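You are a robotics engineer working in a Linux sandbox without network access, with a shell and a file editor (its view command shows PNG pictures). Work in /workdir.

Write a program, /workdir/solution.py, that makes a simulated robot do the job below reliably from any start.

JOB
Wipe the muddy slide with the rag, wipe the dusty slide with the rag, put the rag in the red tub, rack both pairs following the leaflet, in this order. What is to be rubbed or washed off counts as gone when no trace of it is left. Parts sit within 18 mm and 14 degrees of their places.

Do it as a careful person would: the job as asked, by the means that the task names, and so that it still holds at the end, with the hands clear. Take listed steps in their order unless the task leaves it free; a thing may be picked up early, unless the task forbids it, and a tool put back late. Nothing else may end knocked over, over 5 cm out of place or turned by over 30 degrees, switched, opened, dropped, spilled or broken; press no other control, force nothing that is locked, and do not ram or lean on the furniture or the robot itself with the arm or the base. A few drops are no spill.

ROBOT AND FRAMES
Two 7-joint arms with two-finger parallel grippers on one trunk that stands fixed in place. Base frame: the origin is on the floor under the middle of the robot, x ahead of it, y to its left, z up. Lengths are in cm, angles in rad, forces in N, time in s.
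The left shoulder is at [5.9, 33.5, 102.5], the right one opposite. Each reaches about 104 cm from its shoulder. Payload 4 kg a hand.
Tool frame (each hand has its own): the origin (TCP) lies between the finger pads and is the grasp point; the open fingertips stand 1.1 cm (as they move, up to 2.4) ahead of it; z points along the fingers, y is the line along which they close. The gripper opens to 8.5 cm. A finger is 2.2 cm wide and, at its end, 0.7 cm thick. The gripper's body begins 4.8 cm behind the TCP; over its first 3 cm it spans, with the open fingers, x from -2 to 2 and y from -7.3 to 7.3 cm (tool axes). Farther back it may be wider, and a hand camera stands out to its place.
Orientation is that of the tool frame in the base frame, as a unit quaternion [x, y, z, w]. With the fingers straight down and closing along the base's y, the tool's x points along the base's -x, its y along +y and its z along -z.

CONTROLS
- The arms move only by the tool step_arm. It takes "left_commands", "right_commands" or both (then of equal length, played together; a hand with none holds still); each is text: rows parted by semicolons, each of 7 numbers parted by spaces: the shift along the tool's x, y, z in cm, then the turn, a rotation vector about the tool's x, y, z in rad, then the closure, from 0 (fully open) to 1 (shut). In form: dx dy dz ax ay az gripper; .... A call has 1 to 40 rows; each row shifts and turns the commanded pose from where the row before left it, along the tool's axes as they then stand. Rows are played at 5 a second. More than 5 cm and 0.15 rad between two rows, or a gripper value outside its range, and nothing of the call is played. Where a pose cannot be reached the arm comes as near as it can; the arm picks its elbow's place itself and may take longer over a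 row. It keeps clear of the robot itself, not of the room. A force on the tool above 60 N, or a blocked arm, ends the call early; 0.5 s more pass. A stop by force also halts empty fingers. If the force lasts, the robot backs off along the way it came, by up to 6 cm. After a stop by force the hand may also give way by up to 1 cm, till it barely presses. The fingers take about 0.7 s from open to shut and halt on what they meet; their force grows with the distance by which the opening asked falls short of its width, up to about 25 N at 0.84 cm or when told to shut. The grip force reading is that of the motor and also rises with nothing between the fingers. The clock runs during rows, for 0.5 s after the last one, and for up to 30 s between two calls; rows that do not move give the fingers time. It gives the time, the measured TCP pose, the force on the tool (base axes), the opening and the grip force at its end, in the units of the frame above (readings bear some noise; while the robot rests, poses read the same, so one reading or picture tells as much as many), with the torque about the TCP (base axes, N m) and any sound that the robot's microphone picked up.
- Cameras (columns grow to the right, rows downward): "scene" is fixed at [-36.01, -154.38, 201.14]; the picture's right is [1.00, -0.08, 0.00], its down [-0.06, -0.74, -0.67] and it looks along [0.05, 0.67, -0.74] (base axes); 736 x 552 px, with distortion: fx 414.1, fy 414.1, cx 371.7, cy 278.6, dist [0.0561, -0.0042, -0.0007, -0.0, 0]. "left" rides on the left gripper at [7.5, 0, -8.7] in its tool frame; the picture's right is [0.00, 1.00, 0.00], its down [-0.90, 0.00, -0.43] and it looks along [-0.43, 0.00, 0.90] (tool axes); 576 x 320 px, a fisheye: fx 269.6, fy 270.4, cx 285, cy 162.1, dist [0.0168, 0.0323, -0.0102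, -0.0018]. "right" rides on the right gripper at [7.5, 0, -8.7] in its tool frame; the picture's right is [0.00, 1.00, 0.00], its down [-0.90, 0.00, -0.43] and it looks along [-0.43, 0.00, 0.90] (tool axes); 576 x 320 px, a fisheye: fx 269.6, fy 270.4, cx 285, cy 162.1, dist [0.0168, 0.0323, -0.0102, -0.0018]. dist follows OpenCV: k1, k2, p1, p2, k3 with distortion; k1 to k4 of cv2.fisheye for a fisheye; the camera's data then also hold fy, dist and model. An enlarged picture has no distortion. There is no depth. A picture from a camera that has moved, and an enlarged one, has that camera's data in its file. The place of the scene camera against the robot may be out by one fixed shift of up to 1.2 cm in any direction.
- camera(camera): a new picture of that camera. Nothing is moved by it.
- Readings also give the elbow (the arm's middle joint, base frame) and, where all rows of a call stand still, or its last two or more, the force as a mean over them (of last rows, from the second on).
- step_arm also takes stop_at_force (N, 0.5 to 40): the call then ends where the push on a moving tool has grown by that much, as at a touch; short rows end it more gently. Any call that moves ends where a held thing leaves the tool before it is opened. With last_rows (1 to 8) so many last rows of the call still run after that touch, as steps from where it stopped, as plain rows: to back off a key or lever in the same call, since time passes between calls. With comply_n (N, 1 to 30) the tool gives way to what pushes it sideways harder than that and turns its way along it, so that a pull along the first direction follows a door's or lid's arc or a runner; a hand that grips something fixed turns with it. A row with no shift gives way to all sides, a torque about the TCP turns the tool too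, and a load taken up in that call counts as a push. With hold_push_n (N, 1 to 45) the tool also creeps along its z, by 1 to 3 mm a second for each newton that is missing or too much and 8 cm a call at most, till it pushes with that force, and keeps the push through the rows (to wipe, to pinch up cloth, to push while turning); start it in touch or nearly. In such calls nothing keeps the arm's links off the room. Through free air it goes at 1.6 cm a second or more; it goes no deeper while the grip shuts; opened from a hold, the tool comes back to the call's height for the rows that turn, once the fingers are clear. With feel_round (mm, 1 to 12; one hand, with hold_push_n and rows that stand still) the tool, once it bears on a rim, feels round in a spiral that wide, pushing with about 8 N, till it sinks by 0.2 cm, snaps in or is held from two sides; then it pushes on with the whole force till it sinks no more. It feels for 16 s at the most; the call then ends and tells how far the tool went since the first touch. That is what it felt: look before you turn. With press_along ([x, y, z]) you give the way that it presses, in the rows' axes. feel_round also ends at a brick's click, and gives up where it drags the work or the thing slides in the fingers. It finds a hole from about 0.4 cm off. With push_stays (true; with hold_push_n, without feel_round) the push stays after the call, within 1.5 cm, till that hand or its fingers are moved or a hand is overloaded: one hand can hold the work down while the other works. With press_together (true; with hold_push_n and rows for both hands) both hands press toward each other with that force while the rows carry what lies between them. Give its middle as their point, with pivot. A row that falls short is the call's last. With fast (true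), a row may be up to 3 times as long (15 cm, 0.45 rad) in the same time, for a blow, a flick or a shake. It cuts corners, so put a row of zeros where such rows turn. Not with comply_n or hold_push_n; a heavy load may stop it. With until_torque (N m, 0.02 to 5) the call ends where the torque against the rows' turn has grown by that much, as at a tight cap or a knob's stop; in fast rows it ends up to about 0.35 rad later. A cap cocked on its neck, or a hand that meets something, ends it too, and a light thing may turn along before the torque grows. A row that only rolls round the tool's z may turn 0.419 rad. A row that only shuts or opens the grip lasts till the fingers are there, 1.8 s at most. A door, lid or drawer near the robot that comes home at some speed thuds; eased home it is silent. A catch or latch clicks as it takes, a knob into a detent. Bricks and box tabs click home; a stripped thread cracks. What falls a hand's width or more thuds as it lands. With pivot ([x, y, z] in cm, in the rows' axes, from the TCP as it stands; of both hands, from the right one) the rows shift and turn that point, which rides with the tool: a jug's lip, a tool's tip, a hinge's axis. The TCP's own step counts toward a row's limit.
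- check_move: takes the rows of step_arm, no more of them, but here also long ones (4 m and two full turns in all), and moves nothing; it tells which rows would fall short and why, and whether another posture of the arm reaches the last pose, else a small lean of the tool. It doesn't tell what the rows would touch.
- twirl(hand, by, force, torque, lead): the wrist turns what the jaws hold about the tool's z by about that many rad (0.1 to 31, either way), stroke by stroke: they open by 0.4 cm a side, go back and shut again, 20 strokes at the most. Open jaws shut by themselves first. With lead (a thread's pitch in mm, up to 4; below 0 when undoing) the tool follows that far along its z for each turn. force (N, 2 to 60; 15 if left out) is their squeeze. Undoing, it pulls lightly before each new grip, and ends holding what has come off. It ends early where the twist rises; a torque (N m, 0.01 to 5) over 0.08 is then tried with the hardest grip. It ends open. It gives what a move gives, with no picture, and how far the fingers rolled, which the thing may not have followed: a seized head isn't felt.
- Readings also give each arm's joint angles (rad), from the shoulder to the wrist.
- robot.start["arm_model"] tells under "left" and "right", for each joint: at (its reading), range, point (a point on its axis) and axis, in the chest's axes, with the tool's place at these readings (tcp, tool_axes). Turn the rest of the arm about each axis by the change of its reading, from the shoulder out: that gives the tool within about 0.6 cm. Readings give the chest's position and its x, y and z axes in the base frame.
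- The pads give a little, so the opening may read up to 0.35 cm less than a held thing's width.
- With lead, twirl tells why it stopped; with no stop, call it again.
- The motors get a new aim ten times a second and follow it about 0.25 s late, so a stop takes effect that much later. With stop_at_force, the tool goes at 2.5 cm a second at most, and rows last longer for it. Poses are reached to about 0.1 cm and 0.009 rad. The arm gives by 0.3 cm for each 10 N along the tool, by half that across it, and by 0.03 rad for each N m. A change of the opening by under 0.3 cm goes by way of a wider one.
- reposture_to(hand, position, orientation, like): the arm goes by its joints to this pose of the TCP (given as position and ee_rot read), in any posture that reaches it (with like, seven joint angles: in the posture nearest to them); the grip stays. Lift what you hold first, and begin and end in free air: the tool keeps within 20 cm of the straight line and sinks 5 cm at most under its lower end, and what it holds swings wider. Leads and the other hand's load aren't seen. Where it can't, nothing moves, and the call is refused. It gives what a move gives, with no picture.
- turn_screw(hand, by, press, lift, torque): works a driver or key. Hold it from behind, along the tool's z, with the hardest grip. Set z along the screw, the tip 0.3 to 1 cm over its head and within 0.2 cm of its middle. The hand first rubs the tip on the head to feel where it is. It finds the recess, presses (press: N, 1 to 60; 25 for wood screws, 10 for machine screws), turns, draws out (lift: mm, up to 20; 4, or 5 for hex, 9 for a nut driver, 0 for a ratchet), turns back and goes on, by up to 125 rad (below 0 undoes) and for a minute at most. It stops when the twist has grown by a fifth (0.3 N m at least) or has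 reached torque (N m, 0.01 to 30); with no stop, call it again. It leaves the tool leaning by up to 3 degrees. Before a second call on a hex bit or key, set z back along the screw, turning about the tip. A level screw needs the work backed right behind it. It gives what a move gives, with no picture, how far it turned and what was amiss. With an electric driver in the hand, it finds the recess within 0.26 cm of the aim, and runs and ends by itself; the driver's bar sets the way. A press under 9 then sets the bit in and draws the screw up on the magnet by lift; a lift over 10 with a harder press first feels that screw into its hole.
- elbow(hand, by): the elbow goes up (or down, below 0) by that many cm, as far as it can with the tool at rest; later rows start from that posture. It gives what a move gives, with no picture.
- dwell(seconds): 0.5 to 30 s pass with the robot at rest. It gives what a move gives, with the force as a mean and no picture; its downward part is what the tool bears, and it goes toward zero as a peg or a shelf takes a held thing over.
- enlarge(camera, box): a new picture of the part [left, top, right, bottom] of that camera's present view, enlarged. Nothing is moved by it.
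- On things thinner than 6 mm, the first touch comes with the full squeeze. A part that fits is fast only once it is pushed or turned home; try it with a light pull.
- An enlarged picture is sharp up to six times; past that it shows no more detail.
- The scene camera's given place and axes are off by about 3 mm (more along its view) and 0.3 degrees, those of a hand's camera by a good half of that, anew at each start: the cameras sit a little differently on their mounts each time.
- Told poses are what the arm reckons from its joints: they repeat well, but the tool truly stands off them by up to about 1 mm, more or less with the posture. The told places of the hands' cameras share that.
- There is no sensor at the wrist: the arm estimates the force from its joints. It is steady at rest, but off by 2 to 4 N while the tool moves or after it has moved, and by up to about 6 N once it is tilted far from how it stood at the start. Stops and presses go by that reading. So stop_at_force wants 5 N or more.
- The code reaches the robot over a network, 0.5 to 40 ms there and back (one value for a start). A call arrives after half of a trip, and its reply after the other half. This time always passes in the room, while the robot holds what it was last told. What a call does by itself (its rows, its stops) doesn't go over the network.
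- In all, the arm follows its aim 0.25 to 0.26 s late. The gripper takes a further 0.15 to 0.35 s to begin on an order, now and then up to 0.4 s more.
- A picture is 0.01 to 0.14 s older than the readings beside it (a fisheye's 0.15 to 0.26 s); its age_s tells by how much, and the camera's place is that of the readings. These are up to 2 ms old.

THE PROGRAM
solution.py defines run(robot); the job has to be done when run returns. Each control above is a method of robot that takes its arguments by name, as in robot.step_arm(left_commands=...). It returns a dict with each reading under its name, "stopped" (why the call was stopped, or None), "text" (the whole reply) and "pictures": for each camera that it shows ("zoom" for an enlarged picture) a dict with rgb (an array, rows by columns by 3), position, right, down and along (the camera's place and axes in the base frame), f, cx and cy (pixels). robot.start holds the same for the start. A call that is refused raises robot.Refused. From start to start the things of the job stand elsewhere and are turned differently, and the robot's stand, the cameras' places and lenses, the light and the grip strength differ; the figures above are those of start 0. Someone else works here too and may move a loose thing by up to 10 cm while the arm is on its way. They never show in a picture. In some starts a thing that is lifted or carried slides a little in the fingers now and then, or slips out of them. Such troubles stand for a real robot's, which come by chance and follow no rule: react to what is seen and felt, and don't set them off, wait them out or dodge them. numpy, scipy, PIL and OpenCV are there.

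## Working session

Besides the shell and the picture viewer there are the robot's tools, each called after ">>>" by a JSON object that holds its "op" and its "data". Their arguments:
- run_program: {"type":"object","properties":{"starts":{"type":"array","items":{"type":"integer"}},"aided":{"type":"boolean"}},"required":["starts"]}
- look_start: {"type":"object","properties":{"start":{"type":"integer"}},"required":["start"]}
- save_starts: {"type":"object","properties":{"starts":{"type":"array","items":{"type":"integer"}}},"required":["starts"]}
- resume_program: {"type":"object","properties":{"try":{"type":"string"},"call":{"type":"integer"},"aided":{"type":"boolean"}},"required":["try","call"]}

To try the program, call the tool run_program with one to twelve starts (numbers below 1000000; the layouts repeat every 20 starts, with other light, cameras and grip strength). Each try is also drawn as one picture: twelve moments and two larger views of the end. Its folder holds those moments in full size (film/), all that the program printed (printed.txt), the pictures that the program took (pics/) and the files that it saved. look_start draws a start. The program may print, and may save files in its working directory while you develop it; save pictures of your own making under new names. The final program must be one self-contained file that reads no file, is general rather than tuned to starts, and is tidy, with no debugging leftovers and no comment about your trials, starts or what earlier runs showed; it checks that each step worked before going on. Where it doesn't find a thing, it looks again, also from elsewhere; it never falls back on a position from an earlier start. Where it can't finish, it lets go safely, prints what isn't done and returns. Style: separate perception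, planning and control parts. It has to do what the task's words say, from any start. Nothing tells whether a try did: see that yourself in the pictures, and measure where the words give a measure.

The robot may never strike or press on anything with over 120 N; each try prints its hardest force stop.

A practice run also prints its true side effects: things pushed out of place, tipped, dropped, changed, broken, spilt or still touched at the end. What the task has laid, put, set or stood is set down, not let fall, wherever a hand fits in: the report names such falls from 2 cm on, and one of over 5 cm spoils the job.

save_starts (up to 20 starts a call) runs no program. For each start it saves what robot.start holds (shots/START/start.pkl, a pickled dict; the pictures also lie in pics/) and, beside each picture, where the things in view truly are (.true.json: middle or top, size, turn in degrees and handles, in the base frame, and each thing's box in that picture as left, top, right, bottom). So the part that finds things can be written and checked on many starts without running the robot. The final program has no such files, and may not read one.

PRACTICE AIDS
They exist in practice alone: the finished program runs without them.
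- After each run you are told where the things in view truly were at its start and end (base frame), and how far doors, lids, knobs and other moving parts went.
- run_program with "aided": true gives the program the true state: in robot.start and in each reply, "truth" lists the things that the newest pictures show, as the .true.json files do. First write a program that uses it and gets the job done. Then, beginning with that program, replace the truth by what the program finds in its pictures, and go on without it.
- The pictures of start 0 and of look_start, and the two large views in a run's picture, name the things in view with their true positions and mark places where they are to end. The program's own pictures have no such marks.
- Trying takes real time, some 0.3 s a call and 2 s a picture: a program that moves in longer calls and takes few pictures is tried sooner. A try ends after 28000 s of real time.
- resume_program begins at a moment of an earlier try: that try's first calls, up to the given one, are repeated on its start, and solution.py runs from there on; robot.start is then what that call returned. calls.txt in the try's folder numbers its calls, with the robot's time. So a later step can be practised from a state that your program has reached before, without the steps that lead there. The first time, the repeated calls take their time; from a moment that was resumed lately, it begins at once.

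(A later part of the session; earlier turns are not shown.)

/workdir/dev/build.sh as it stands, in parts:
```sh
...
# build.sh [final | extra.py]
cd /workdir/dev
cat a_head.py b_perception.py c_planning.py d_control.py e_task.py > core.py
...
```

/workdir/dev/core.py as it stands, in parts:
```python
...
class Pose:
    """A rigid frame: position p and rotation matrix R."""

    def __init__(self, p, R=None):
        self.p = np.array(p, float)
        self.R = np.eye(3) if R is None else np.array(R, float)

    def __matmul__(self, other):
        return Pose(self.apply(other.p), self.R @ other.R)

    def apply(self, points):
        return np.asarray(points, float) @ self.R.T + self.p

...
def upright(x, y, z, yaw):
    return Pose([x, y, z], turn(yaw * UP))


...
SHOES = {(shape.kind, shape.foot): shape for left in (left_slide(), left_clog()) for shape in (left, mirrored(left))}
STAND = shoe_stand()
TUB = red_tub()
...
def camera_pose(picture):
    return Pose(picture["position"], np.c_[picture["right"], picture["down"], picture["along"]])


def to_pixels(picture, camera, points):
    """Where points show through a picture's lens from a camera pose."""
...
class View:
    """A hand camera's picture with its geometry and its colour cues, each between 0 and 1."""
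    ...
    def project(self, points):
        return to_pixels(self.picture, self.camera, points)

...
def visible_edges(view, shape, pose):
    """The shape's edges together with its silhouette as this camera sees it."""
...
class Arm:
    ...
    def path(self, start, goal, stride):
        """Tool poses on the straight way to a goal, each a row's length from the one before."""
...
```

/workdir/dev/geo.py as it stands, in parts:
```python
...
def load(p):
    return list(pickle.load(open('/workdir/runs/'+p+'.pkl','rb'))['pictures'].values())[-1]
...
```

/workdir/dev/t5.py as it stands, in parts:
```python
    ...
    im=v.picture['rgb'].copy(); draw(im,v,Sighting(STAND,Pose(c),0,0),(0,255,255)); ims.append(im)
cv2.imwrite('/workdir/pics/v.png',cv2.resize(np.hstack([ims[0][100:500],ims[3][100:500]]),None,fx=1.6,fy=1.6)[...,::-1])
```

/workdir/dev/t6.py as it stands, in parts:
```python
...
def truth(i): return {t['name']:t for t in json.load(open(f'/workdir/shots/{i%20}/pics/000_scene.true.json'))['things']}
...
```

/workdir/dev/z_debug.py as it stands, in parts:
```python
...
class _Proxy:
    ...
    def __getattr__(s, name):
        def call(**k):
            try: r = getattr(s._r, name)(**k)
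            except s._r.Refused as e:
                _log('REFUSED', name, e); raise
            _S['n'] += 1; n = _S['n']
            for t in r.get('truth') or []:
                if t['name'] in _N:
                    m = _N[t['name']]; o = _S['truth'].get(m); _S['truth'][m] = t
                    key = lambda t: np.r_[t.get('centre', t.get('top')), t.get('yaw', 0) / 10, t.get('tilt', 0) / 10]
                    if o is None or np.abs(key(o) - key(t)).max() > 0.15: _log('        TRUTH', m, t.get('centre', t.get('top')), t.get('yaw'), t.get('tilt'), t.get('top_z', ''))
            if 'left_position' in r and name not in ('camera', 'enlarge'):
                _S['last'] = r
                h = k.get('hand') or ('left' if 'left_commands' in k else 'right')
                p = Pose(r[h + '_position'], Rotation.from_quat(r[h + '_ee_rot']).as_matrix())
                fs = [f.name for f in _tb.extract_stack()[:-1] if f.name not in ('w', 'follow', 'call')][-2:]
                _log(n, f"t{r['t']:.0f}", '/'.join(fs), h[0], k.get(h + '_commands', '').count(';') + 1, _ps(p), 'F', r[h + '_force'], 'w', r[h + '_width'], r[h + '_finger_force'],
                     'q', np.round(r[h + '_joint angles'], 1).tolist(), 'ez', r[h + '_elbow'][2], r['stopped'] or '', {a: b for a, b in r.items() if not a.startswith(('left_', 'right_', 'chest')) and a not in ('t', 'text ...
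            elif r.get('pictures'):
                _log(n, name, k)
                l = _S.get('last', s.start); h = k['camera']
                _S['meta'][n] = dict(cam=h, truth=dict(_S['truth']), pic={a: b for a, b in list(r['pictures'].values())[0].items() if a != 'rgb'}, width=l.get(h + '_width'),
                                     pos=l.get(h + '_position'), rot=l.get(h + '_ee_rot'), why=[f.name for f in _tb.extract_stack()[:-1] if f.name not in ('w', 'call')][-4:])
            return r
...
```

```bash
cd /workdir && grep -v "enlarge\|camera {" runs/008_start19/log.txt | cut -c1-210 | sed 's/stopped in row/STOP/; s/the force on the tool changed.*//' | head -175
```

```text
        TRUTH rag [50.2, -8.6, 74.6] None None 76.4
        TRUTH left slide [50.6, 15.6, 76.8] 1.0 0 
        TRUTH right slide [48.0, 42.4, 76.8] -134.0 0 
        TRUTH tub [71.5, -12.0, 74.4] -90.0 None 
        TRUTH left clog [51.4, 24.5, 76.6] 179.0 0 
        TRUTH right clog [51.6, 5.5, 76.6] -179.0 0 
cast {'left': array([ 0.01169363, -0.00690511], dtype=float32), 'right': array([-0.01304174,  0.01065566], dtype=float32)}
3 t9 get_ready/unfold l 1 (49.98,44.97,106.99 y0.1 s14) F [0.2, 1.7, 0.2] w 8.51 0.0 q [-0.3, 0.2, 0.0, 1.6, -0.1, 1.1, 0.4] ez 143.9  
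4 t10 unfold/move l 2 (49.99,44.97,106.96 y0.1 s14) F [0.1, 1.8, 0.2] w 8.51 0.0 q [-0.3, 0.2, 0.0, 1.6, -0.1, 1.1, 0.4] ez 143.9  {"left joints allow a turn about the tool's z of": [2.793, -3.491]}
5 t16 get_ready/unfold r 1 (50.02,-45.08,106.99 y-0.2 s14) F [0.8, 1.8, 0.5] w 8.51 0.0 q [-0.3, 0.2, 0.1, 1.6, -0.1, 1.1, 0.4] ez 143.89  
6 t17 unfold/move r 2 (49.95,-44.89,107.03 y-0.1 s14) F [1.1, 1.4, 1.1] w 8.51 0.0 q [-0.3, 0.2, 0.1, 1.6, -0.1, 1.1, 0.4] ez 143.91  {"right joints allow a turn about the tool's z of": [3.491, -2.793]}
  >> survey . ( stand,  tub, left slide, right slide, left clog, right clog)
7 t20 travel/move l 12 (56.38,4.88,111.75 y-0.1 s12) F [-0.1, -0.9, -1.6] w 8.51 0.0 q [0.5, 0.5, -0.1, 0.9, 0.2, 1.5, -0.6] ez 138.89  {"left joints allow a turn about the tool's z of": [4.014, -2.618]}
     likely_poses -> ((72.40,18.10,74.00 y0.0 s0), (66.10,18.10,74.00 y0.0 s0))  [0.4s]
     identify -> [stand (73.09,18.68,74.00 y0.0 s0) m0.53 s1.00]  [0.0s]
     likely_poses -> ((71.50,-12.50,74.00 y-8.0 s0), (77.80,-12.50,74.00 y-8.0 s0))  [0.2s]
     identify -> [tub (71.53,-11.87,74.00 y0.3 s0) m0.91 s1.00 ERR [0.03 0.13 0.  ] 0.3 tilt None]  [0.0s]
     likely_poses -> ((50.80,15.40,74.00 y0.0 s0), (58.00,15.40,74.00 y180.0 s0), (45.40,36.10,74.00 y70.0 s0), (48.10,42.40,74.00 y-130.0 s0))  [0.4s]
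     identify -> [left slide (50.67,15.67,74.00 y0.5 s0) m0.98 s1.00 ERR [ 0.07  0.07 -0.  ] -0.5 tilt 0]  [0.1s]
     has_white_sole -> True  [0.0s]
     identify -> [right slide (53.49,16.47,74.00 y3.8 s0) m0.54 s0.78 ERR [  5.49 -25.93  -0.  ] 137.8 tilt 0]  [0.1s]
     identify -> [left slide (45.66,41.11,74.00 y-136.9 s0) m0.36 s1.00 ERR [-4.94 25.51  0.  ] -137.9 tilt 0]  [0.1s]
     identify -> [right slide (48.02,42.47,74.00 y-133.9 s0) m0.93 s1.00 ERR [ 0.02  0.07 -0.  ] 0.1 tilt 0]  [0.1s]
     has_white_sole -> True  [0.0s]
     likely_poses -> ((44.50,21.70,74.00 y50.0 s0), (51.70,25.30,74.00 y-170.0 s0), (51.70,5.50,74.00 y-170.0 s0), (44.50,5.50,74.00 y0.0 s0))  [0.6s]
     identify -> [left clog (45.26,22.05,74.00 y46.8 s0) m0.18 s0.83 ERR [-6.14 -2.45 -0.05] -132.2 tilt 0]  [0.3s]
     identify -> [left clog (51.35,24.62,74.00 y178.7 s0) m0.73 s0.96 ERR [-0.05  0.12 -0.05] -0.3 tilt 0]  [0.3s]
     identify -> [right clog (51.40,5.60,74.00 y-178.4 s0) m0.84 s1.00 ERR [-0.2   0.1  -0.05] 0.6 tilt 0]  [0.2s]
     survey -> None  [3.4s]
     find_rag -> cloth [50.3 -8.1 75.5] area 267  [0.0s]
19 t26 travel/move l 12 (42.62,42.61,95.83 y-0.2 s12) F [0.3, -1.9, -1.0] w 8.51 0.2 q [-0.3, 0.1, 0.1, 2.0, -0.1, 0.8, 0.4] ez 144.21  {"left joints allow a turn about the tool's z of": [2.793, -3.665]}
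     identify -> [right slide (48.03,42.42,74.00 y-133.7 s0) m0.97 s1.00 ERR [ 0.03  0.02 -0.  ] 0.3 tilt 0]  [0.1s]
     has_white_sole -> True  [0.0s]
     find_stain -> stain 0.354 [-3.9  0.   2. ] seen 1.00  [0.0s]
        TRUTH stand [71.0, 18.5, 79.0] -90.0 0 
22 t29 travel/move l 8 (45.22,15.60,95.94 y-0.2 s12) F [-0.8, -1.8, -1.3] w 8.51 0.1 q [0.4, 0.3, -0.1, 1.9, 0.2, 0.8, -0.6] ez 143.21  {"left joints allow a turn about the tool's z of": [4.538, -3.665]}
     identify -> [left slide (50.71,15.66,74.00 y0.4 s0) m0.98 s1.00 ERR [ 0.11  0.06 -0.  ] -0.6 tilt 0]  [0.2s]
     has_white_sole -> True  [0.0s]
     find_stain -> stain 0.641 [-3.9  0.1  2. ] seen 1.00  [0.0s]
  >> wipe . muddy
  >> pick_rag .
     plan_touch -> ((47.11,15.64,78.42 y0.0 s0), -1.48)  [0.1s]
     plan_touch -> ((50.52,45.02,78.42 y0.0 s0), -1.45)  [0.1s]
     plan_touch -> ((50.29,-8.12,76.42 y0.0 s0), -1.50)  [0.1s]
     plan_touch -> ((71.00,-11.87,78.20 y0.0 s36), -0.22)  [0.1s]
     plan_touch -> ((47.11,15.64,78.42 y0.0 s0), -1.47)  [0.1s]
     plan_touch -> ((50.09,44.24,78.50 y60.6 s44), 2.74)  [0.1s]
     plan_touch -> ((50.29,-8.12,76.42 y0.0 s0), -1.50)  [0.1s]
     plan_touch -> ((72.10,-11.87,78.19 y0.0 s12), -1.08)  [0.1s]
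25 t33 travel/move l 8 (45.00,-8.13,103.51 y0.5 s12) F [-0.2, -0.3, -0.6] w 8.51 0.1 q [0.8, 0.5, -0.2, 1.2, 0.3, 1.3, -1.0] ez 138.6  {"left joints allow a turn about the tool's z of": [4.538, -2.269]}
     find_rag -> cloth [49.7 -8.7 75.5] area 291  [0.0s]
     plan_touch -> ((49.69,-8.72,76.42 y0.0 s0), -1.50)  [0.0s]
27 t35 travel/move l 6 (49.66,-8.64,85.37 y-0.1 s0) F [0.4, -0.8, -1.8] w 5.91 0.1 q [0.7, 0.9, -0.2, 1.1, 0.2, 1.1, -0.9] ez 129.48  {"left joints allow a turn about the tool's z of": [4.363, -2.793]}
     find_rag -> cloth [50.5 -8.7 75.5] area 228  [0.0s]
29 t41 pick_rag/lower l 26 (49.70,-8.71,75.98 y-0.1 s0) F [-0.5, 1.2, -0.1] w 5.97 0.5 q [0.7, 1.0, -0.2, 1.2, 0.2, 0.9, -0.9] ez 125.3 STOP 26 (left hand): 
     lower -> -0.44  [0.0s]
        TRUTH rag [50.2, -8.6, 74.8] None None 77.5
30 t47 pick_rag/set_fingers l 4 (49.78,-8.77,76.48 y0.1 s0) F [-1.0, 1.1, 5.1] w 0.23 4.5 q [0.7, 1.0, -0.2, 1.2, 0.2, 0.9, -0.9] ez 125.61  {"left joints allow a turn about the tool's z of": [4.363, -2.793]}
        TRUTH rag [49.7, -9.6, 90.7] None None 96.5
31 t49 rise/move l 9 (49.68,-8.81,95.55 y0.1 s0) F [1.0, -0.5, -1.3] w 0.23 5.2 q [0.7, 0.8, -0.2, 1.0, 0.1, 1.4, -0.8] ez 132.21  {"left joints allow a turn about the tool's z of": [4.363, -2.443]}
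     rag_share_below -> 0.78  [0.0s]
     pick_rag -> left  [2.0s]
        TRUTH rag [50.5, 45.3, 96.0] None None 102.4
33 t54 make_way/move l 20 (50.18,45.76,100.93 y-0.2 s14) F [-1.1, -1.5, -0.2] w 0.23 5.1 q [-0.4, 0.2, -0.0, 1.7, -0.1, 0.9, 0.4] ez 143.31  {"left joints allow a turn about the tool's z of": [3.84, -3.665]}
34 t58 travel/move r 17 (45.33,15.73,95.94 y-0.1 s12) F [-0.1, -0.6, 0.1] w 8.51 0.1 q [0.9, 0.7, -0.2, 1.1, 0.3, 1.2, -1.1] ez 133.51  {"right joints allow a turn about the tool's z of": [2.618, -4.538]}
     identify -> [left slide (50.62,15.70,74.00 y0.7 s0) m0.97 s1.00 ERR [ 0.02  0.1  -0.  ] -0.3 tilt 0]  [0.1s]
     has_white_sole -> True  [0.0s]
     find_stain -> stain 0.667 [-3.9  0.   2. ] seen 1.00  [0.0s]
     plan_touch -> ((46.76,15.65,78.42 y0.0 s0), -1.48)  [0.1s]
37 t60 make_way/move r 9 (50.07,-14.43,100.95 y0.2 s14) F [-0.2, 1.3, 0.3] w 8.51 0.0 q [0.3, 0.3, -0.2, 1.7, 0.2, 1.0, -0.6] ez 142.79  {"right joints allow a turn about the tool's z of": [2.618, -4.363]}
        TRUTH rag [46.7, 14.9, 90.9] None None 96.8
38 t63 travel/move l 12 (46.79,15.72,95.86 y0.2 s0) F [-0.2, -1.5, -0.3] w 0.23 5.1 q [0.3, 0.4, -0.2, 1.6, 0.1, 1.1, -0.5] ez 141.2  {"left joints allow a turn about the tool's z of": [4.538, -3.665]}
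     align -> [left slide (50.55,15.44,74.00 y0.5 s0) m0.88 s1.00 ERR [-0.05 -0.16 -0.  ] -0.5 tilt 0]  [0.0s]
        TRUTH rag [47.0, 15.4, 78.7] None None 84.0
40 t66 wipe/move l 8 (46.68,15.65,82.90 y-0.1 s0) F [-0.5, 0.8, -0.3] w 0.23 5.0 q [0.3, 0.6, -0.2, 1.8, 0.1, 0.7, -0.5] ez 137.18  {"left joints allow a turn about the tool's z of": [4.538, -3.665]}
        TRUTH rag [46.7, 15.3, 76.8] None None 80.3
41 t69 wipe/lower l 17 (46.84,15.61,78.54 y-0.1 s0) F [0.5, 0.3, 0.8] w 0.23 4.8 q [0.3, 0.7, -0.1, 1.8, 0.1, 0.6, -0.5] ez 135.09 STOP 14 (left hand): 
     lower -> 0.12  [0.0s]
        TRUTH rag [46.2, 15.5, 76.8] None None 80.2
42 t74 wipe/rub l 25 (46.65,15.60,78.44 y-0.0 s0) F [-4.4, -1.2, 7.9] w 0.23 5.1 q [0.3, 0.7, -0.1, 1.9, 0.1, 0.6, -0.5] ez 135.1  {"left joints allow a turn about the tool's z of": [4.538, -3.665]}
43 t80 wipe/rub l 25 (46.63,15.60,78.44 y-0.1 s0) F [-3.1, -0.1, 7.5] w 0.23 4.9 q [0.3, 0.7, -0.1, 1.9, 0.1, 0.6, -0.5] ez 135.1  {"left joints allow a turn about the tool's z of": [4.538, -3.665]}
44 t85 wipe/rub l 25 (46.65,15.60,78.44 y-0.1 s0) F [-4.2, 0.1, 8.6] w 0.23 5.0 q [0.3, 0.7, -0.1, 1.9, 0.1, 0.6, -0.5] ez 135.09  {"left joints allow a turn about the tool's z of": [4.538, -3.665]}
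        TRUTH rag [46.8, 15.4, 91.2] None None 96.7
45 t88 rise/move l 9 (46.67,15.58,95.73 y-0.1 s0) F [-0.6, -0.7, 0.1] w 0.23 4.9 q [0.3, 0.4, -0.1, 1.6, 0.1, 1.1, -0.5] ez 141.11  {"left joints allow a turn about the tool's z of": [4.538, -3.665]}
        TRUTH rag [50.7, 45.8, 96.4] None None 102.4
46 t91 make_way/move l 12 (49.97,45.77,100.98 y0.1 s14) F [1.7, -1.3, -2.1] w 0.23 5.2 q [-0.3, 0.2, 0.0, 1.7, -0.1, 0.9, 0.4] ez 143.39  {"left joints allow a turn about the tool's z of": [3.84, -3.665]}
47 t93 travel/move r 9 (45.11,15.71,95.84 y-0.2 s12) F [1.9, -0.1, 2.2] w 8.51 0.0 q [0.9, 0.7, -0.2, 1.1, 0.3, 1.2, -1.1] ez 133.6  {"right joints allow a turn about the tool's z of": [2.618, -4.538]}
     identify -> [left slide (50.78,15.55,74.00 y0.6 s0) m0.97 s1.00 ERR [ 0.18 -0.05 -0.  ] -0.4 tilt 0]  [0.1s]
     has_white_sole -> True  [0.0s]
     find_stain -> stain 0.028 [-4.3  0.2  2. ] seen 1.00  [0.0s]
     wipe -> True  [2.8s]
  >> wipe . dusty
     rag_share_below -> 0.66  [0.0s]
        TRUTH rag [50.8, 64.7, 96.4] None None 102.4
51 t95 make_way/move l 8 (50.04,64.71,100.99 y0.2 s14) F [-1.1, 0.4, -0.4] w 0.23 4.9 q [-0.7, 0.4, 0.1, 1.4, -0.2, 1.1, 0.8] ez 140.41  {"left joints allow a turn about the tool's z of": [3.142, -4.363]}
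52 t98 travel/move r 12 (43.84,34.81,94.54 y61.2 s22) F [1.1, -0.4, 0.3] w 8.51 0.1 q [0.9, 1.0, -0.4, 0.7, 0.4, 1.1, -0.1] ez 125.1  {"right joints allow a turn about the tool's z of": [3.142, -3.316]}
     identify -> [right slide (47.95,42.33,74.00 y-133.4 s0) m0.96 s1.00 ERR [-0.05 -0.07 -0.  ] 0.6 tilt 0]  [0.1s]
     has_white_sole -> True  [0.0s]
     find_stain -> stain 0.376 [-3.9  0.   2. ] seen 1.00  [0.0s]
     plan_touch -> ((50.62,45.15,78.42 y0.0 s0), -1.49)  [0.1s]
55 t101 make_way/move r 12 (50.01,15.14,101.06 y0.2 s15) F [1.0, 0.3, 0.7] w 8.51 0.1 q [0.9, 0.8, -0.2, 0.9, 0.3, 1.4, -1.0] ez 132.89  {"right joints allow a turn about the tool's z of": [2.269, -4.363]}
        TRUTH rag [50.6, 45.0, 91.4] None None 97.0
56 t104 travel/move l 8 (50.49,45.12,96.09 y-0.5 s0) F [0.3, 0.6, -1.2] w 0.23 4.8 q [-0.2, 0.4, 0.1, 1.6, -0.0, 1.1, 0.3] ez 140.6  {"left joints allow a turn about the tool's z of": [3.84, -3.84]}
     align -> [right slide (47.89,42.21,74.00 y-133.4 s0) m0.88 s1.00 ERR [-0.11 -0.19 -0.  ] 0.6 tilt 0]  [0.0s]
        TRUTH rag [51.1, 45.0, 78.7] None None 83.8
58 t106 wipe/move l 8 (50.70,45.15,82.87 y0.1 s0) F [1.1, -1.5, 0.6] w 0.23 4.9 q [-0.2, 0.6, 0.1, 1.8, -0.0, 0.8, 0.3] ez 136.6  {"left joints allow a turn about the tool's z of": [3.665, -3.142]}
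        TRUTH rag [50.6, 44.5, 76.7] None None 79.8
59 t109 wipe/lower l 17 (50.69,45.13,78.59 y0.1 s0) F [-1.0, -0.1, 1.4] w 0.23 4.8 q [-0.2, 0.7, 0.0, 1.8, -0.1, 0.6, 0.3] ez 134.6 STOP 14 (left hand): 
     lower -> 0.17  [0.0s]
        TRUTH rag [51.0, 44.7, 76.6] None None 79.9
60 t114 wipe/rub l 25 (50.76,45.28,78.51 y0.1 s0) F [0.2, 0.8, 2.5] w 0.23 5.1 q [-0.2, 0.7, 0.0, 1.8, -0.0, 0.6, 0.3] ez 134.49  {"left joints allow a turn about the tool's z of": [3.665, -2.793]}
        TRUTH rag [51.2, 44.9, 76.5] None None 79.9
61 t120 wipe/rub l 25 (50.83,45.27,78.46 y0.1 s0) F [2.3, 2.7, 3.3] w 0.23 5.1 q [-0.2, 0.7, 0.0, 1.8, -0.0, 0.6, 0.3] ez 134.49  {"left joints allow a turn about the tool's z of": [3.665, -2.793]}
62 t126 wipe/rub l 25 (50.82,45.31,78.46 y0.1 s0) F [2.2, 1.1, 3.9] w 0.23 5.3 q [-0.2, 0.7, 0.0, 1.8, -0.0, 0.6, 0.3] ez 134.49  {"left joints allow a turn about the tool's z of": [3.665, -2.793]}
        TRUTH rag [50.8, 45.1, 91.1] None None 96.7
63 t128 rise/move l 9 (50.77,45.23,95.73 y0.0 s0) F [-1.1, -0.8, -0.3] w 0.23 5.0 q [-0.2, 0.4, 0.0, 1.6, -0.0, 1.1, 0.3] ez 140.48  {"left joints allow a turn about the tool's z of": [3.84, -3.84]}
        TRUTH rag [50.5, 64.5, 96.3] None None 102.4
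64 t130 make_way/move l 8 (50.04,64.70,100.87 y0.0 s14) F [-0.1, 0.9, -0.4] w 0.23 5.0 q [-0.7, 0.5, 0.0, 1.4, -0.2, 1.1, 0.8] ez 140.3  {"left joints allow a turn about the tool's z of": [3.142, -4.363]}
65 t133 travel/move r 12 (43.72,34.70,94.58 y61.2 s22) F [-0.7, 0.8, 1.1] w 8.51 0.0 q [0.9, 1.0, -0.4, 0.7, 0.4, 1.1, -0.1] ez 125.49  {"right joints allow a turn about the tool's z of": [3.142, -3.316]}
     identify -> [right slide (47.92,42.33,74.00 y-133.6 s0) m0.95 s1.00 ERR [-0.08 -0.07 -0.  ] 0.4 tilt 0]  [0.1s]
     has_white_sole -> True  [0.0s]
     find_stain -> stain 0.021 [-4. -0.  2.] seen 1.00  [0.0s]
     wipe -> True  [0.7s]
  >> put_rag_away .
     rag_share_below -> 0.70  [0.0s]
69 t137 travel/move r 15 (66.17,-11.82,104.96 y0.2 s12) F [1.0, -1.3, 0.4] w 8.51 0.0 q [0.3, 0.7, -0.2, 0.9, 0.2, 1.4, -0.4] ez 135.09  {"right joints allow a turn about the tool's z of": [2.793, -3.84]}
     identify -> [tub (71.54,-11.89,74.00 y0.4 s0) m0.99 s1.00 ERR [0.04 0.11 0.  ] 0.4 tilt None]  [0.0s]
     plan_touch -> ((71.00,-11.89,78.20 y0.0 s36), -0.22)  [0.0s]
71 t140 make_way/move r 10 (49.84,-41.90,101.06 y0.0 s14) F [-0.2, -0.6, -0.4] w 8.51 0.1 q [-0.4, 0.2, -0.2, 1.8, -0.0, 0.9, 0.2] ez 143.6  {"right joints allow a turn about the tool's z of": [3.491, -3.84]}
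        TRUTH rag [72.0, -12.0, 91.1] None None 98.1
72 t146 travel/move l 28 (71.08,-11.77,95.73 y-0.0 s36) F [0.0, 1.9, -2.0] w 0.23 5.3 q [0.8, 0.9, 0.2, 0.8, 0.3, 0.9, -0.9] ez 126.99  {"left joints allow a turn about the tool's z of": [4.189, -2.618]}
        TRUTH rag [72.1, -11.7, 78.1] None None 84.5
73 t149 put_rag_away/move l 13 (70.99,-11.80,82.17 y-0.0 s36) F [-1.2, 1.5, 0.3] w 0.23 4.7 q [0.9, 1.1, 0.3, 1.0, 0.3, 0.6, -1.0] ez 121.81  {"left joints allow a turn about the tool's z of": [4.363, -2.618]}
        TRUTH rag [72.1, -11.7, 76.1] None None 81.0
74 t151 put_rag_away/lower l 10 (71.03,-11.84,78.24 y-0.0 s36) F [-2.0, 0.5, -2.3] w 0.23 5.3 q [0.9, 1.2, 0.3, 1.0, 0.3, 0.6, -1.0] ez 119.39  {"left joints allow a turn about the tool's z of": [4.538, -2.618]
     lower -> 0.04  [0.0s]
        TRUTH rag [72.1, -12.0, 76.3] None None 81.2
75 t154 release/set_fingers l 4 (71.03,-11.85,78.19 y-0.0 s36) F [-2.5, 0.8, -2.7] w 5.05 0.1 q [0.9, 1.2, 0.3, 1.0, 0.3, 0.6, -1.0] ez 119.42  {"left joints allow a turn about the tool's z of": [4.538, -2.618]
76 t156 rise/move l 6 (70.97,-11.85,89.03 y-0.0 s36) F [-0.4, 1.6, -1.6] w 5.05 0.1 q [0.9, 1.0, 0.3, 0.9, 0.3, 0.8, -0.9] ez 124.8  {"left joints allow a turn about the tool's z of": [4.363, -2.618]}
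  >> rag_is_in_tub . left
77 t158 travel/move l 9 (63.12,-6.05,103.53 y-34.6 s23) F [-2.4, 0.4, -0.4] w 8.51 0.0 q [0.5, 0.7, -0.2, 1.0, 0.1, 1.1, -0.1] ez 135.29  {"left joints allow a turn about the tool's z of": [3.491, -3.316]}
     identify -> [tub (71.66,-11.95,74.00 y0.3 s0) m0.97 s1.00 ERR [0.16 0.05 0.  ] 0.3 tilt None]  [0.0s]
     find_rag -> cloth [ 71.9 -11.3  78. ] area 101  [0.0s]
     rag_is_in_tub -> True  [0.1s]
     put_rag_away -> True  [0.4s]
  >> rack . left slide (-1.15, 12.30)
80 t160 travel/move l 8 (67.60,18.73,104.89 y0.1 s12) F [0.6, -0.6, 0.2] w 8.51 0.0 q [0.3, 0.7, 0.0, 0.9, 0.1, 1.4, -0.3] ez 135.8  {"left joints allow a turn about the tool's z of": [3.665, -3.142]}
     identify -> [stand (73.24,18.66,74.00 y0.1 s0) m0.46 s1.00 ERR [2.24 0.16 0.  ] 0.1 tilt 0]  [0.0s]
     plan_transfer -> transfer left (-3.70,0.25,2.56 y0.0 s0) w5.06 o7.1 c-2.73  [0.4s]
82 t163 travel/move l 8 (45.25,15.51,95.93 y0.6 s12) F [-0.1, -0.8, 0.3] w 8.51 0.1 q [0.5, 0.3, -0.0, 1.9, 0.1, 0.8, -0.6] ez 143.1  {"left joints allow a turn about the tool's z of": [4.538, -3.665]}
     identify -> [left slide (50.67,15.67,74.00 y0.4 s0) m0.98 s1.00 ERR [ 0.07  0.07 -0.  ] -0.6 tilt 0]  [0.1s]
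     has_white_sole -> True  [0.0s]
84 t164 travel/move l 5 (47.08,15.90,84.06 y0.3 s0) F [0.3, 0.3, -1.3] w 7.13 0.1 q [0.4, 0.6, -0.0, 1.8, 0.0, 0.8, -0.4] ez 137.81  {"left joints allow a turn about the tool's z of": [4.538, -3.665]}
     align -> [left slide (50.75,15.68,74.00 y0.7 s0) m0.97 s0.76 ERR [ 0.15  0.08 -0.  ] -0.3 tilt 0]  [0.0s]
86 t168 move_shoe/lower l 17 (46.91,15.82,76.53 y0.3 s0) F [0.8, 0.2, 0.4] w 7.13 0.0 q [0.4, 0.7, -0.0, 1.9, 0.0, 0.6, -0.4] ez 134.09  {"left joints allow a turn about the tool's z of": [4.538, -3.665]}
     lower -> -0.03  [0.0s]
87 t170 move_shoe/set_fingers l 4 (46.91,15.83,76.56 y0.2 s0) F [1.4, 0.1, 0.3] w 5.31 30.5 q [0.4, 0.7, -0.0, 1.9, 0.0, 0.6, -0.4] ez 134.1  {"left joints allow a turn about the tool's z of": [4.538, -3.665]}
     plan_carry -> 84.06  [0.0s]
        TRUTH left slide [50.6, 15.8, 84.3] 0.0 0 
88 t172 move_shoe/move l 5 (46.96,15.94,84.04 y0.2 s0) F [-1.1, 1.0, -1.8] w 5.31 30.7 q [0.4, 0.6, -0.0, 1.8, 0.0, 0.8, -0.4] ez 137.81  {"left joints allow a turn about the tool's z of": [4.538, -3.665]}
     align -> [left slide (50.42,15.88,81.27 y1.0 s1) m0.89 s0.58 ERR [-0.23  0.09 -0.23] 1.0 tilt 0]  [0.0s]
        TRUTH left slide [71.9, 31.2, 84.3] 0.0 0 
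        TRUTH stand [71.8, 18.8, 79.0] -92.0 0 
90 t174 move_shoe/move l 10 (68.27,31.35,84.02 y0.2 s0) F [1.0, 0.7, -1.3] w 5.31 30.1 q [0.0, 0.9, -0.0, 1.1, 0.0, 1.1, -0.0] ez 127.91  {"left joints allow a turn about the tool's z of": [3.491, -3.491]}
     align -> [left slide (71.72,31.29,81.29 y1.1 s2) m0.89 s0.58 ERR [-0.26  0.11 -0.21] 1.1 tilt 0]  [0.0s]
        TRUTH left slide [72.1, 30.9, 84.3] 0.0 0 
92 t175 move_shoe/move l 2 (68.40,31.08,84.07 y0.3 s0) F [0.3, -0.4, -1.3] w 5.31 30.5 q [0.0, 0.9, -0.0, 1.1, 0.0, 1.2, -0.0] ez 127.72  {"left joints allow a turn about the tool's z of": [3.491, -3.491]}
        TRUTH left slide [72.1, 31.1, 81.4] 0.0 0 
93 t178 move_shoe/lower l 12 (68.37,31.33,81.16 y-0.2 s0) F [-0.1, 0.5, 2.0] w 5.31 30.6 q [0.0, 1.0, -0.0, 1.1, 0.0, 1.1, -0.0] ez 126.49 STOP 12 (left hand): 
     lower -> -0.40  [0.0s]
94 t180 release/set_fingers l 4 (68.37,31.33,81.17 y-0.2 s0) F [0.6, 0.9, 0.5] w 6.2 0.0 q [0.0, 1.0, -0.0, 1.1, 0.0, 1.1, -0.0] ez 126.49  {"left joints allow a turn about the tool's z of": [3.491, -3.491]}
95 t182 rise/move l 5 (68.34,31.35,89.00 y-0.2 s0) F [1.2, -0.2, 1.5] w 6.2 0.1 q [0.0, 0.9, -0.0, 1.0, 0.0, 1.3, -0.0] ez 129.29  {"left joints allow a turn about the tool's z of": [3.491, -3.491]}
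  >> is_racked . left slide (-1.15, 12.30)
96 t183 travel/move l 7 (67.81,18.64,104.91 y-0.0 s12) F [0.0, 0.2, 0.3] w 8.48 0.1 q [0.2, 0.7, -0.0, 0.9, 0.1, 1.4, -0.3] ez 135.6  {"left joints allow a turn about the tool's z of": [3.665, -3.142]}
     identify -> [stand (73.05,18.64,74.00 y2.0 s0) m0.25 s1.00 ERR [ 1.15 -0.16  0.  ] 5.0 tilt 0]  [0.0s]
```

View /workdir/runs/008_start19/film.png

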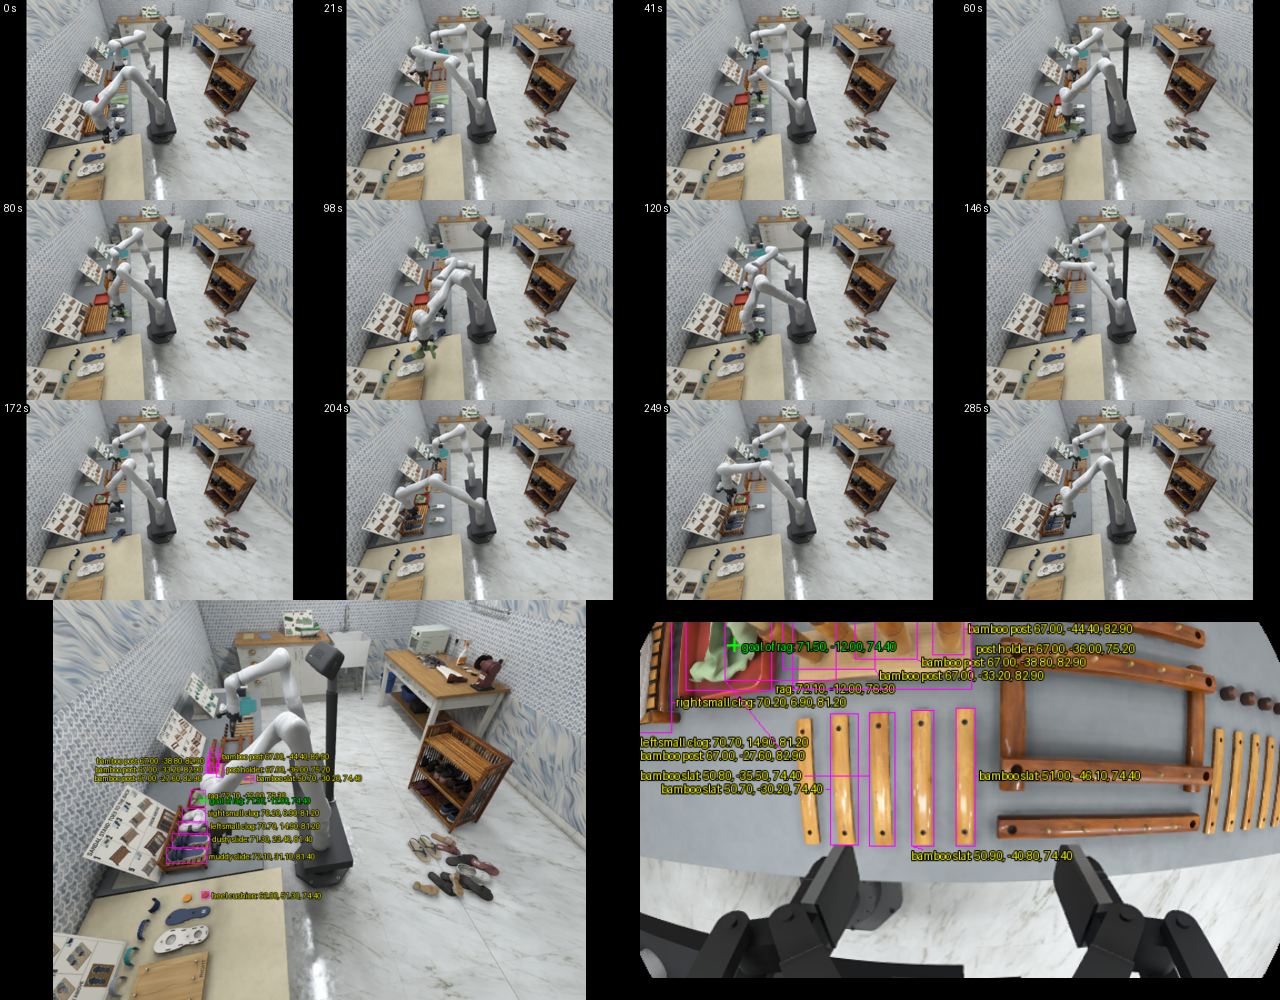

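```bash
cd /workdir && sed -i "s/not a.startswith(('left_', 'right_', 'chest')) and a not in/not a.startswith(('left_', 'right_', 'chest')) and 'joints allow' not in a and a not in/" dev/z_debug.py && cat > dev/lg.sh <<'E'
#!/bin/bash
# lg.sh RUN  -> compact log
grep -v "enlarge {\|camera {\|plan_touch\|has_white_sole -> True\|likely_poses" /workdir/runs/$1/log.txt | sed -E 's/ *\{"(left|right) joints allow.*//; s/stopped in row/STOP/; s/the force on the tool changed.*/force/; s/  \[[0-9.]+s\]//; s/ q \[[^]]*\] ez [0-9.]+//; s/^ +/ /; s/ +/ /g' | cut -c1-200
E
chmod +x dev/lg.sh
cat > dev/off.py <<'E'
import sys,pickle,glob,json,time
sys.path.insert(0,'/workdir/dev')
from core import *
import core
H={'slide':2.8,'clog':2.55,'stand':5,'tub':.4}
def shape_of(n): return STAND if n=='stand' else TUB if n=='tub' else SHOES[tuple(n.split()[::-1])]
def true_pose(n,t):
    sh=shape_of(n); c=np.array(t.get('centre',t.get('top')),float); c[2]-=H[sh.kind]
    if abs(c[2]-74)<.1: c[2]=74
    return upright(*c,np.radians(t['yaw']+(0 if sh.foot else 90)))
class Pic:
    def __init__(s,run,n,m,cast): s.run,s.n,s.m,s.cast=run,n,m,cast; s.why='/'.join(m['why']); s.truth=m['truth']; s.name=f"{run.split('/')[-1]}:{n}"
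    def rgb(s): return np.ascontiguousarray(cv2.imread(glob.glob(f'{s.run}/pics/{s.n:03d}_*.png')[0])[...,::-1])
    def view(s): return View(dict(s.m['pic'],rgb=s.rgb()),s.cast[s.m['cam']],float(np.clip(s.m['width'],0,8.5)))
    def tool(s): return Pose(s.m['pos'],Rotation.from_quat(s.m['rot']).as_matrix())
    def pose(s,n): return true_pose(n,s.truth[n])
    def subject(s):
        """the thing nearest the middle of a zoom"""
        p=s.m['pic']
        if 'dist' in p or s.m['cam']=='scene': return None
        d={n:np.linalg.norm(to_pixels(p,camera_pose(p),s.pose(n).p+[0,0,3])-288) for n in s.truth if n!='rag'}
        span=576/p['f']*abs(p['position'][2]-77)
        d={n:v for n,v in d.items() if (n=='stand')==(span>36)}
        return min(d,key=d.get) if d else None
def pics(pat):
    for run in sorted(glob.glob('/workdir/runs/'+pat)):
        try: M=pickle.load(open(run+'/meta.pkl','rb'))
        except FileNotFoundError: continue
        first={}
        for m in M['meta'].values():
            for k,v in m['truth'].items(): first.setdefault(k,v)
        for n,m in M['meta'].items():
            m['truth']={**first,**m['truth']}; yield Pic(run,n,m,M['cast'])
def get(run,n): return next(p for p in pics(run) if p.n==n)
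def dots(im,v,P,col=(255,0,0),r=18):
    for p in v.project(P):
        if np.abs(p).max()<5000: cv2.circle(im,(int(p[0]*16),int(p[1]*16)),r,col,-1,cv2.LINE_AA,4)
def draw(im,v,shape,pose,col=(255,0,0)): dots(im,v,pose.apply(visible_edges(v,shape,pose)[:,:3]),col)
def show(ims,cols=3,names=None,scale=1):
    Hh=max(i.shape[0] for i in ims); W=max(i.shape[1] for i in ims); out=np.zeros((-(-len(ims)//cols)*Hh,cols*W,3),np.uint8)
    for k,i in enumerate(ims):
        i=np.ascontiguousarray(i)
        if names: cv2.putText(i,names[k],(4,16),0,0.55,(255,255,0),1)
        out[k//cols*Hh:k//cols*Hh+i.shape[0],k%cols*W:k%cols*W+i.shape[1]]=i
    cv2.imwrite('/workdir/pics/v.png',cv2.resize(out,None,fx=scale,fy=scale,interpolation=cv2.INTER_AREA)[...,::-1])
E
for s in 0 5 12 19; do dev/lg.sh 008_start$s | grep "pick_rag/set_f\|move_shoe/set_f" | awk '{printf "%s/%s  ", $(NF-1), $NF}'; echo; done
dev/lg.sh 008_start12 | sed -n '/rack . right clog/,$p' | head -70
cat > dev/t7.py <<'E'
from off import *
acc=[];n=0
S=24
X,Y=np.meshgrid(np.arange(12,-12,-1/S),np.arange(21,-21,-1/S),indexing='ij')
for p in pics('008_*'):
    if p.subject()=='stand' and p.truth['left slide']['centre'][2]<78 and p.m['pic']['position'][2]<118:
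        v=p.view(); uv=v.project(p.pose('stand').apply(np.stack([X,Y,X*0+4.6],-1))).astype(np.float32)
        o=cv2.remap(v.picture['rgb'],uv[...,0],uv[...,1],cv2.INTER_CUBIC); acc.append(o); print(p.name,p.m['pic']['position']-p.pose('stand').p)
        L=np.log(o[...,1]+8.); pr=np.median(L[:,8*S:34*S],1); d=ndimage.gaussian_filter1d(pr,1.5,order=1)
        from scipy.signal import find_peaks
        print(' back edges',np.round(X[find_peaks(d,height=.05)[0],0],2),'\n front',np.round(X[find_peaks(-d,height=.03)[0],0],2))
        d=ndimage.gaussian_filter1d(np.median(L[7*S:18*S],0),1.5,order=1); print(' ends',np.round(Y[0,[np.argmax(d),np.argmin(d)]],2))
show(acc[:2],2,scale=.8)
E
cd dev && python t7.py
```

```text
0.23/10.6  5.36/24.6  5.36/24.6  5.75/24.9  5.84/24.2  5.75/25.1  
0.25/6.4  5.4/24.0  5.4/23.7  5.71/23.3  5.77/23.2  
0.44/3.8  0.72/19.6  5.4/21.5  5.36/21.7  5.8/22.4  5.68/22.0  5.68/21.3  
0.23/4.5  5.31/30.5  5.35/30.9  5.78/30.4  5.78/30.1  
 >> rack . right clog (-1.10, -12.15)
 plan_transfer -> transfer left (-3.52,-0.26,2.97 y180.0 s15) w5.37 o7.8 c-2.40
158 t299 make_way/move r 3 (49.95,-23.23,101.00 y0.0 s14) F [-0.6, -1.0, 1.0] w 8.48 0.1
159 t301 travel/move l 8 (48.54,6.80,95.89 y-2.2 s12) F [-0.8, 0.0, 0.5] w 8.48 0.1
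 identify -> [right clog (54.11,6.53,74.00 y178.0 s0) m0.89 s1.00 ERR [-0.19 0.03 -0.05] 0.0 tilt 0]
 TRUTH right clog [53.6, 11.2, 76.6] 165.0 0 
161 t303 travel/move l 7 (57.64,6.73,84.45 y-2.2 s15) F [0.3, -0.2, 1.2] w 7.8 0.1
 align -> [right clog (54.04,7.81,74.00 y-173.6 s0) m0.35 s1.00 ERR [ 0.44 -3.49 -0.05] 21.4 tilt 0]
 TRUTH right clog [53.0, 16.2, 76.6] 163.0 0 
163 t305 rise/move l 4 (57.64,6.72,89.06 y-2.1 s15) F [0.3, -0.8, -0.3] w 7.8 0.0
 >> rack . right clog (-1.10, -12.15)
 plan_transfer -> transfer left (-3.52,-0.26,2.97 y180.0 s15) w5.37 o7.8 c-2.40
164 t307 travel/move l 5 (48.67,6.71,95.85 y-2.1 s12) F [0.7, 1.1, 0.9] w 8.48 0.1
 identify -> [right clog (49.35,6.95,74.00 y171.8 s0) m0.00 s0.92 ERR [-3.65 -9.25 -0.05] 8.8 tilt 0]
 identify -> [right clog (52.79,16.46,74.00 y164.2 s0) m0.71 s1.00 ERR [-0.21 0.26 -0.05] 1.2 tilt 0]
168 t309 travel/move l 4 (47.25,16.64,95.93 y-2.1 s12) F [0.4, -0.7, 0.7] w 8.48 0.1
 identify -> [right clog (52.74,16.43,74.00 y163.2 s0) m0.89 s1.00 ERR [-0.26 0.23 -0.05] 0.2 tilt 0]
 >> rack . right clog (-1.10, -12.15)
 plan_transfer -> transfer left (-4.91,-0.15,2.86 y180.0 s5) w5.29 o7.7 c-1.71
170 t311 travel/move l 4 (47.55,18.04,95.83 y-16.8 s12) F [0.0, 0.0, 0.9] w 8.48 0.0
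 identify -> [right clog (52.77,16.47,74.00 y163.2 s0) m0.90 s1.00 ERR [-0.23 0.27 -0.05] 0.2 tilt 0]
172 t313 travel/move l 7 (57.53,15.19,84.37 y-16.6 s5) F [1.2, -0.8, 1.0] w 7.68 0.1
 align -> [right clog (52.84,16.36,74.00 y163.0 s0) m0.80 s1.00 ERR [-0.16 0.16 -0.05] 0.0 tilt 0]
174 t317 move_shoe/lower l 18 (57.49,15.26,76.82 y-16.9 s5) F [0.6, 0.1, 2.0] w 7.68 0.0
 lower -> -0.04
175 t319 move_shoe/set_fingers l 4 (57.49,15.24,76.85 y-16.9 s5) F [0.7, -0.5, 1.9] w 5.68 22.0
 plan_carry -> 89.36
 TRUTH right clog [53.5, 16.1, 76.6] 166.0 0 
176 t321 move_shoe/move l 7 (57.54,15.17,89.43 y-16.9 s5) F [1.2, -0.5, -0.1] w 0.0 18.0 STOP 7 (left hand): the held thing left the tool; the commanded pose is now the measured one
 >> let_go . left
177 t323 release/set_fingers l 4 (57.54,15.16,89.44 y-16.9 s5) F [0.7, -0.6, 0.0] w 1.48 0.1
 let_go -> None
 >> rack . right clog (-1.10, -12.15)
 plan_transfer -> transfer left (-4.91,-0.15,2.86 y180.0 s5) w5.29 o7.7 c-1.71
178 t325 travel/move l 5 (47.48,18.08,95.82 y-16.9 s12) F [0.1, -0.6, -0.1] w 8.52 0.0
 identify -> [right clog (53.34,16.27,74.00 y165.7 s0) m0.89 s1.00 ERR [-0.16 0.17 -0.05] -0.3 tilt 0]
180 t327 travel/move l 7 (58.09,15.19,84.31 y-14.2 s5) F [-0.1, -1.1, 1.1] w 7.72 0.1
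 align -> [right clog (53.49,16.26,74.00 y165.7 s0) m0.78 s1.00 ERR [-0.01 0.16 -0.05] -0.3 tilt 0]
182 t331 move_shoe/lower l 17 (58.18,15.20,76.92 y-14.0 s5) F [-0.3, 0.2, 1.5] w 7.72 0.0
 lower -> 0.06
183 t333 move_shoe/set_fingers l 4 (58.18,15.23,76.93 y-14.4 s5) F [1.0, 0.6, 0.8] w 5.68 21.3
 plan_carry -> 89.36
 TRUTH right clog [53.5, 16.1, 89.0] 166.0 0 
184 t335 move_shoe/move l 7 (58.10,15.24,89.39 y-14.4 s5) F [-0.5, -0.6, 0.7] w 5.68 21.4
 align -> [right clog (53.51,16.19,86.12 y168.2 s2) m0.00 s0.43 ERR [-0.05 0.02 -0.33] 2.2 tilt 0]
 TRUTH right clog [74.8, 6.6, 89.1] 0.0 0 
186 t341 move_shoe/move l 24 (70.10,6.47,89.43 y179.7 s5) F [-0.1, -0.2, 0.5] w 5.68 21.4
 align -> [right clog (74.60,6.93,85.44 y2.9 s7) m0.00 s0.65 ERR [ 0.06 0.19 -1.13] 2.9 tilt 0]
 TRUTH right clog [74.7, 6.7, 88.9] 0.0 0 
188 t342 move_shoe/move l 2 (69.98,6.58,89.27 y179.8 s5) F [0.3, -1.3, -0.8] w 5.68 21.2
 TRUTH right clog [74.7, 6.7, 81.2] 0.0 0 
189 t347 move_shoe/lower l 21 (70.00,6.62,81.51 y179.2 s5) F [0.1, -1.5, 1.9] w 5.68 21.3 STOP 21 (left hand): force
 lower -> -0.35
190 t348 release/set_fingers l 4 (70.00,6.62,81.51 y179.2 s5) F [0.7, -1.7, 0.8] w 6.44 0.1
191 t350 rise/move l 5 (70.02,6.62,89.08 y179.3 s5) F [-0.3, 0.5, 0.9] w 6.44 0.1
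 >> is_racked . right clog (-1.10, -12.15)
192 t356 travel/move l 26 (70.77,18.71,104.82 y-0.2 s12) F [0.3, -0.3, 0.4] w 8.52 0.0
 identify -> [stand (76.05,18.71,74.00 y-0.4 s0) m0.61 s1.00 ERR [0.05 0.21 0. ] -0.4 tilt 0]
 identify -> [right clog (74.85,6.97,79.00 y0.1 s0) m0.71 s1.00 ERR [0.15 0.27 0.35] 0.1 tilt 0]
 is_racked -> True
 rack -> True
 >> review .
 review -> True
195 t359 travel/move l 10 (49.93,44.99,100.93 y-0.1 s14) F [0.5, 0.6, 1.5] w 8.52 0.1
196 t360 travel/move r 7 (49.91,-45.02,100.99 y0.0 s14) F [3.3, 0.3, 0.9] w 8.48 0.1Traceback (most recent call last):
  File "/workdir/dev/t7.py", line 7, in <module>
    v=p.view(); uv=v.project(p.pose('stand').apply(np.stack([X,Y,X*0+4.6],-1))).astype(np.float32)
  File "/workdir/dev/off.py", line 14, in view
    def view(s): return View(dict(s.m['pic'],rgb=s.rgb()),s.cast[s.m['cam']],float(np.clip(s.m['width'],0,8.5)))
                                                 ~~~~~^^
  File "/workdir/dev/off.py", line 13, in rgb
    def rgb(s): return np.ascontiguousarray(cv2.imread(glob.glob(f'{s.run}/pics/{s.n:03d}_*.png')[0])[...,::-1])
                                                       ~~~~~~~~~~~~~~~~~~~~~~~~~~~~~~~~~~~~~~~~~~^^^
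IndexError: list index out of range
```

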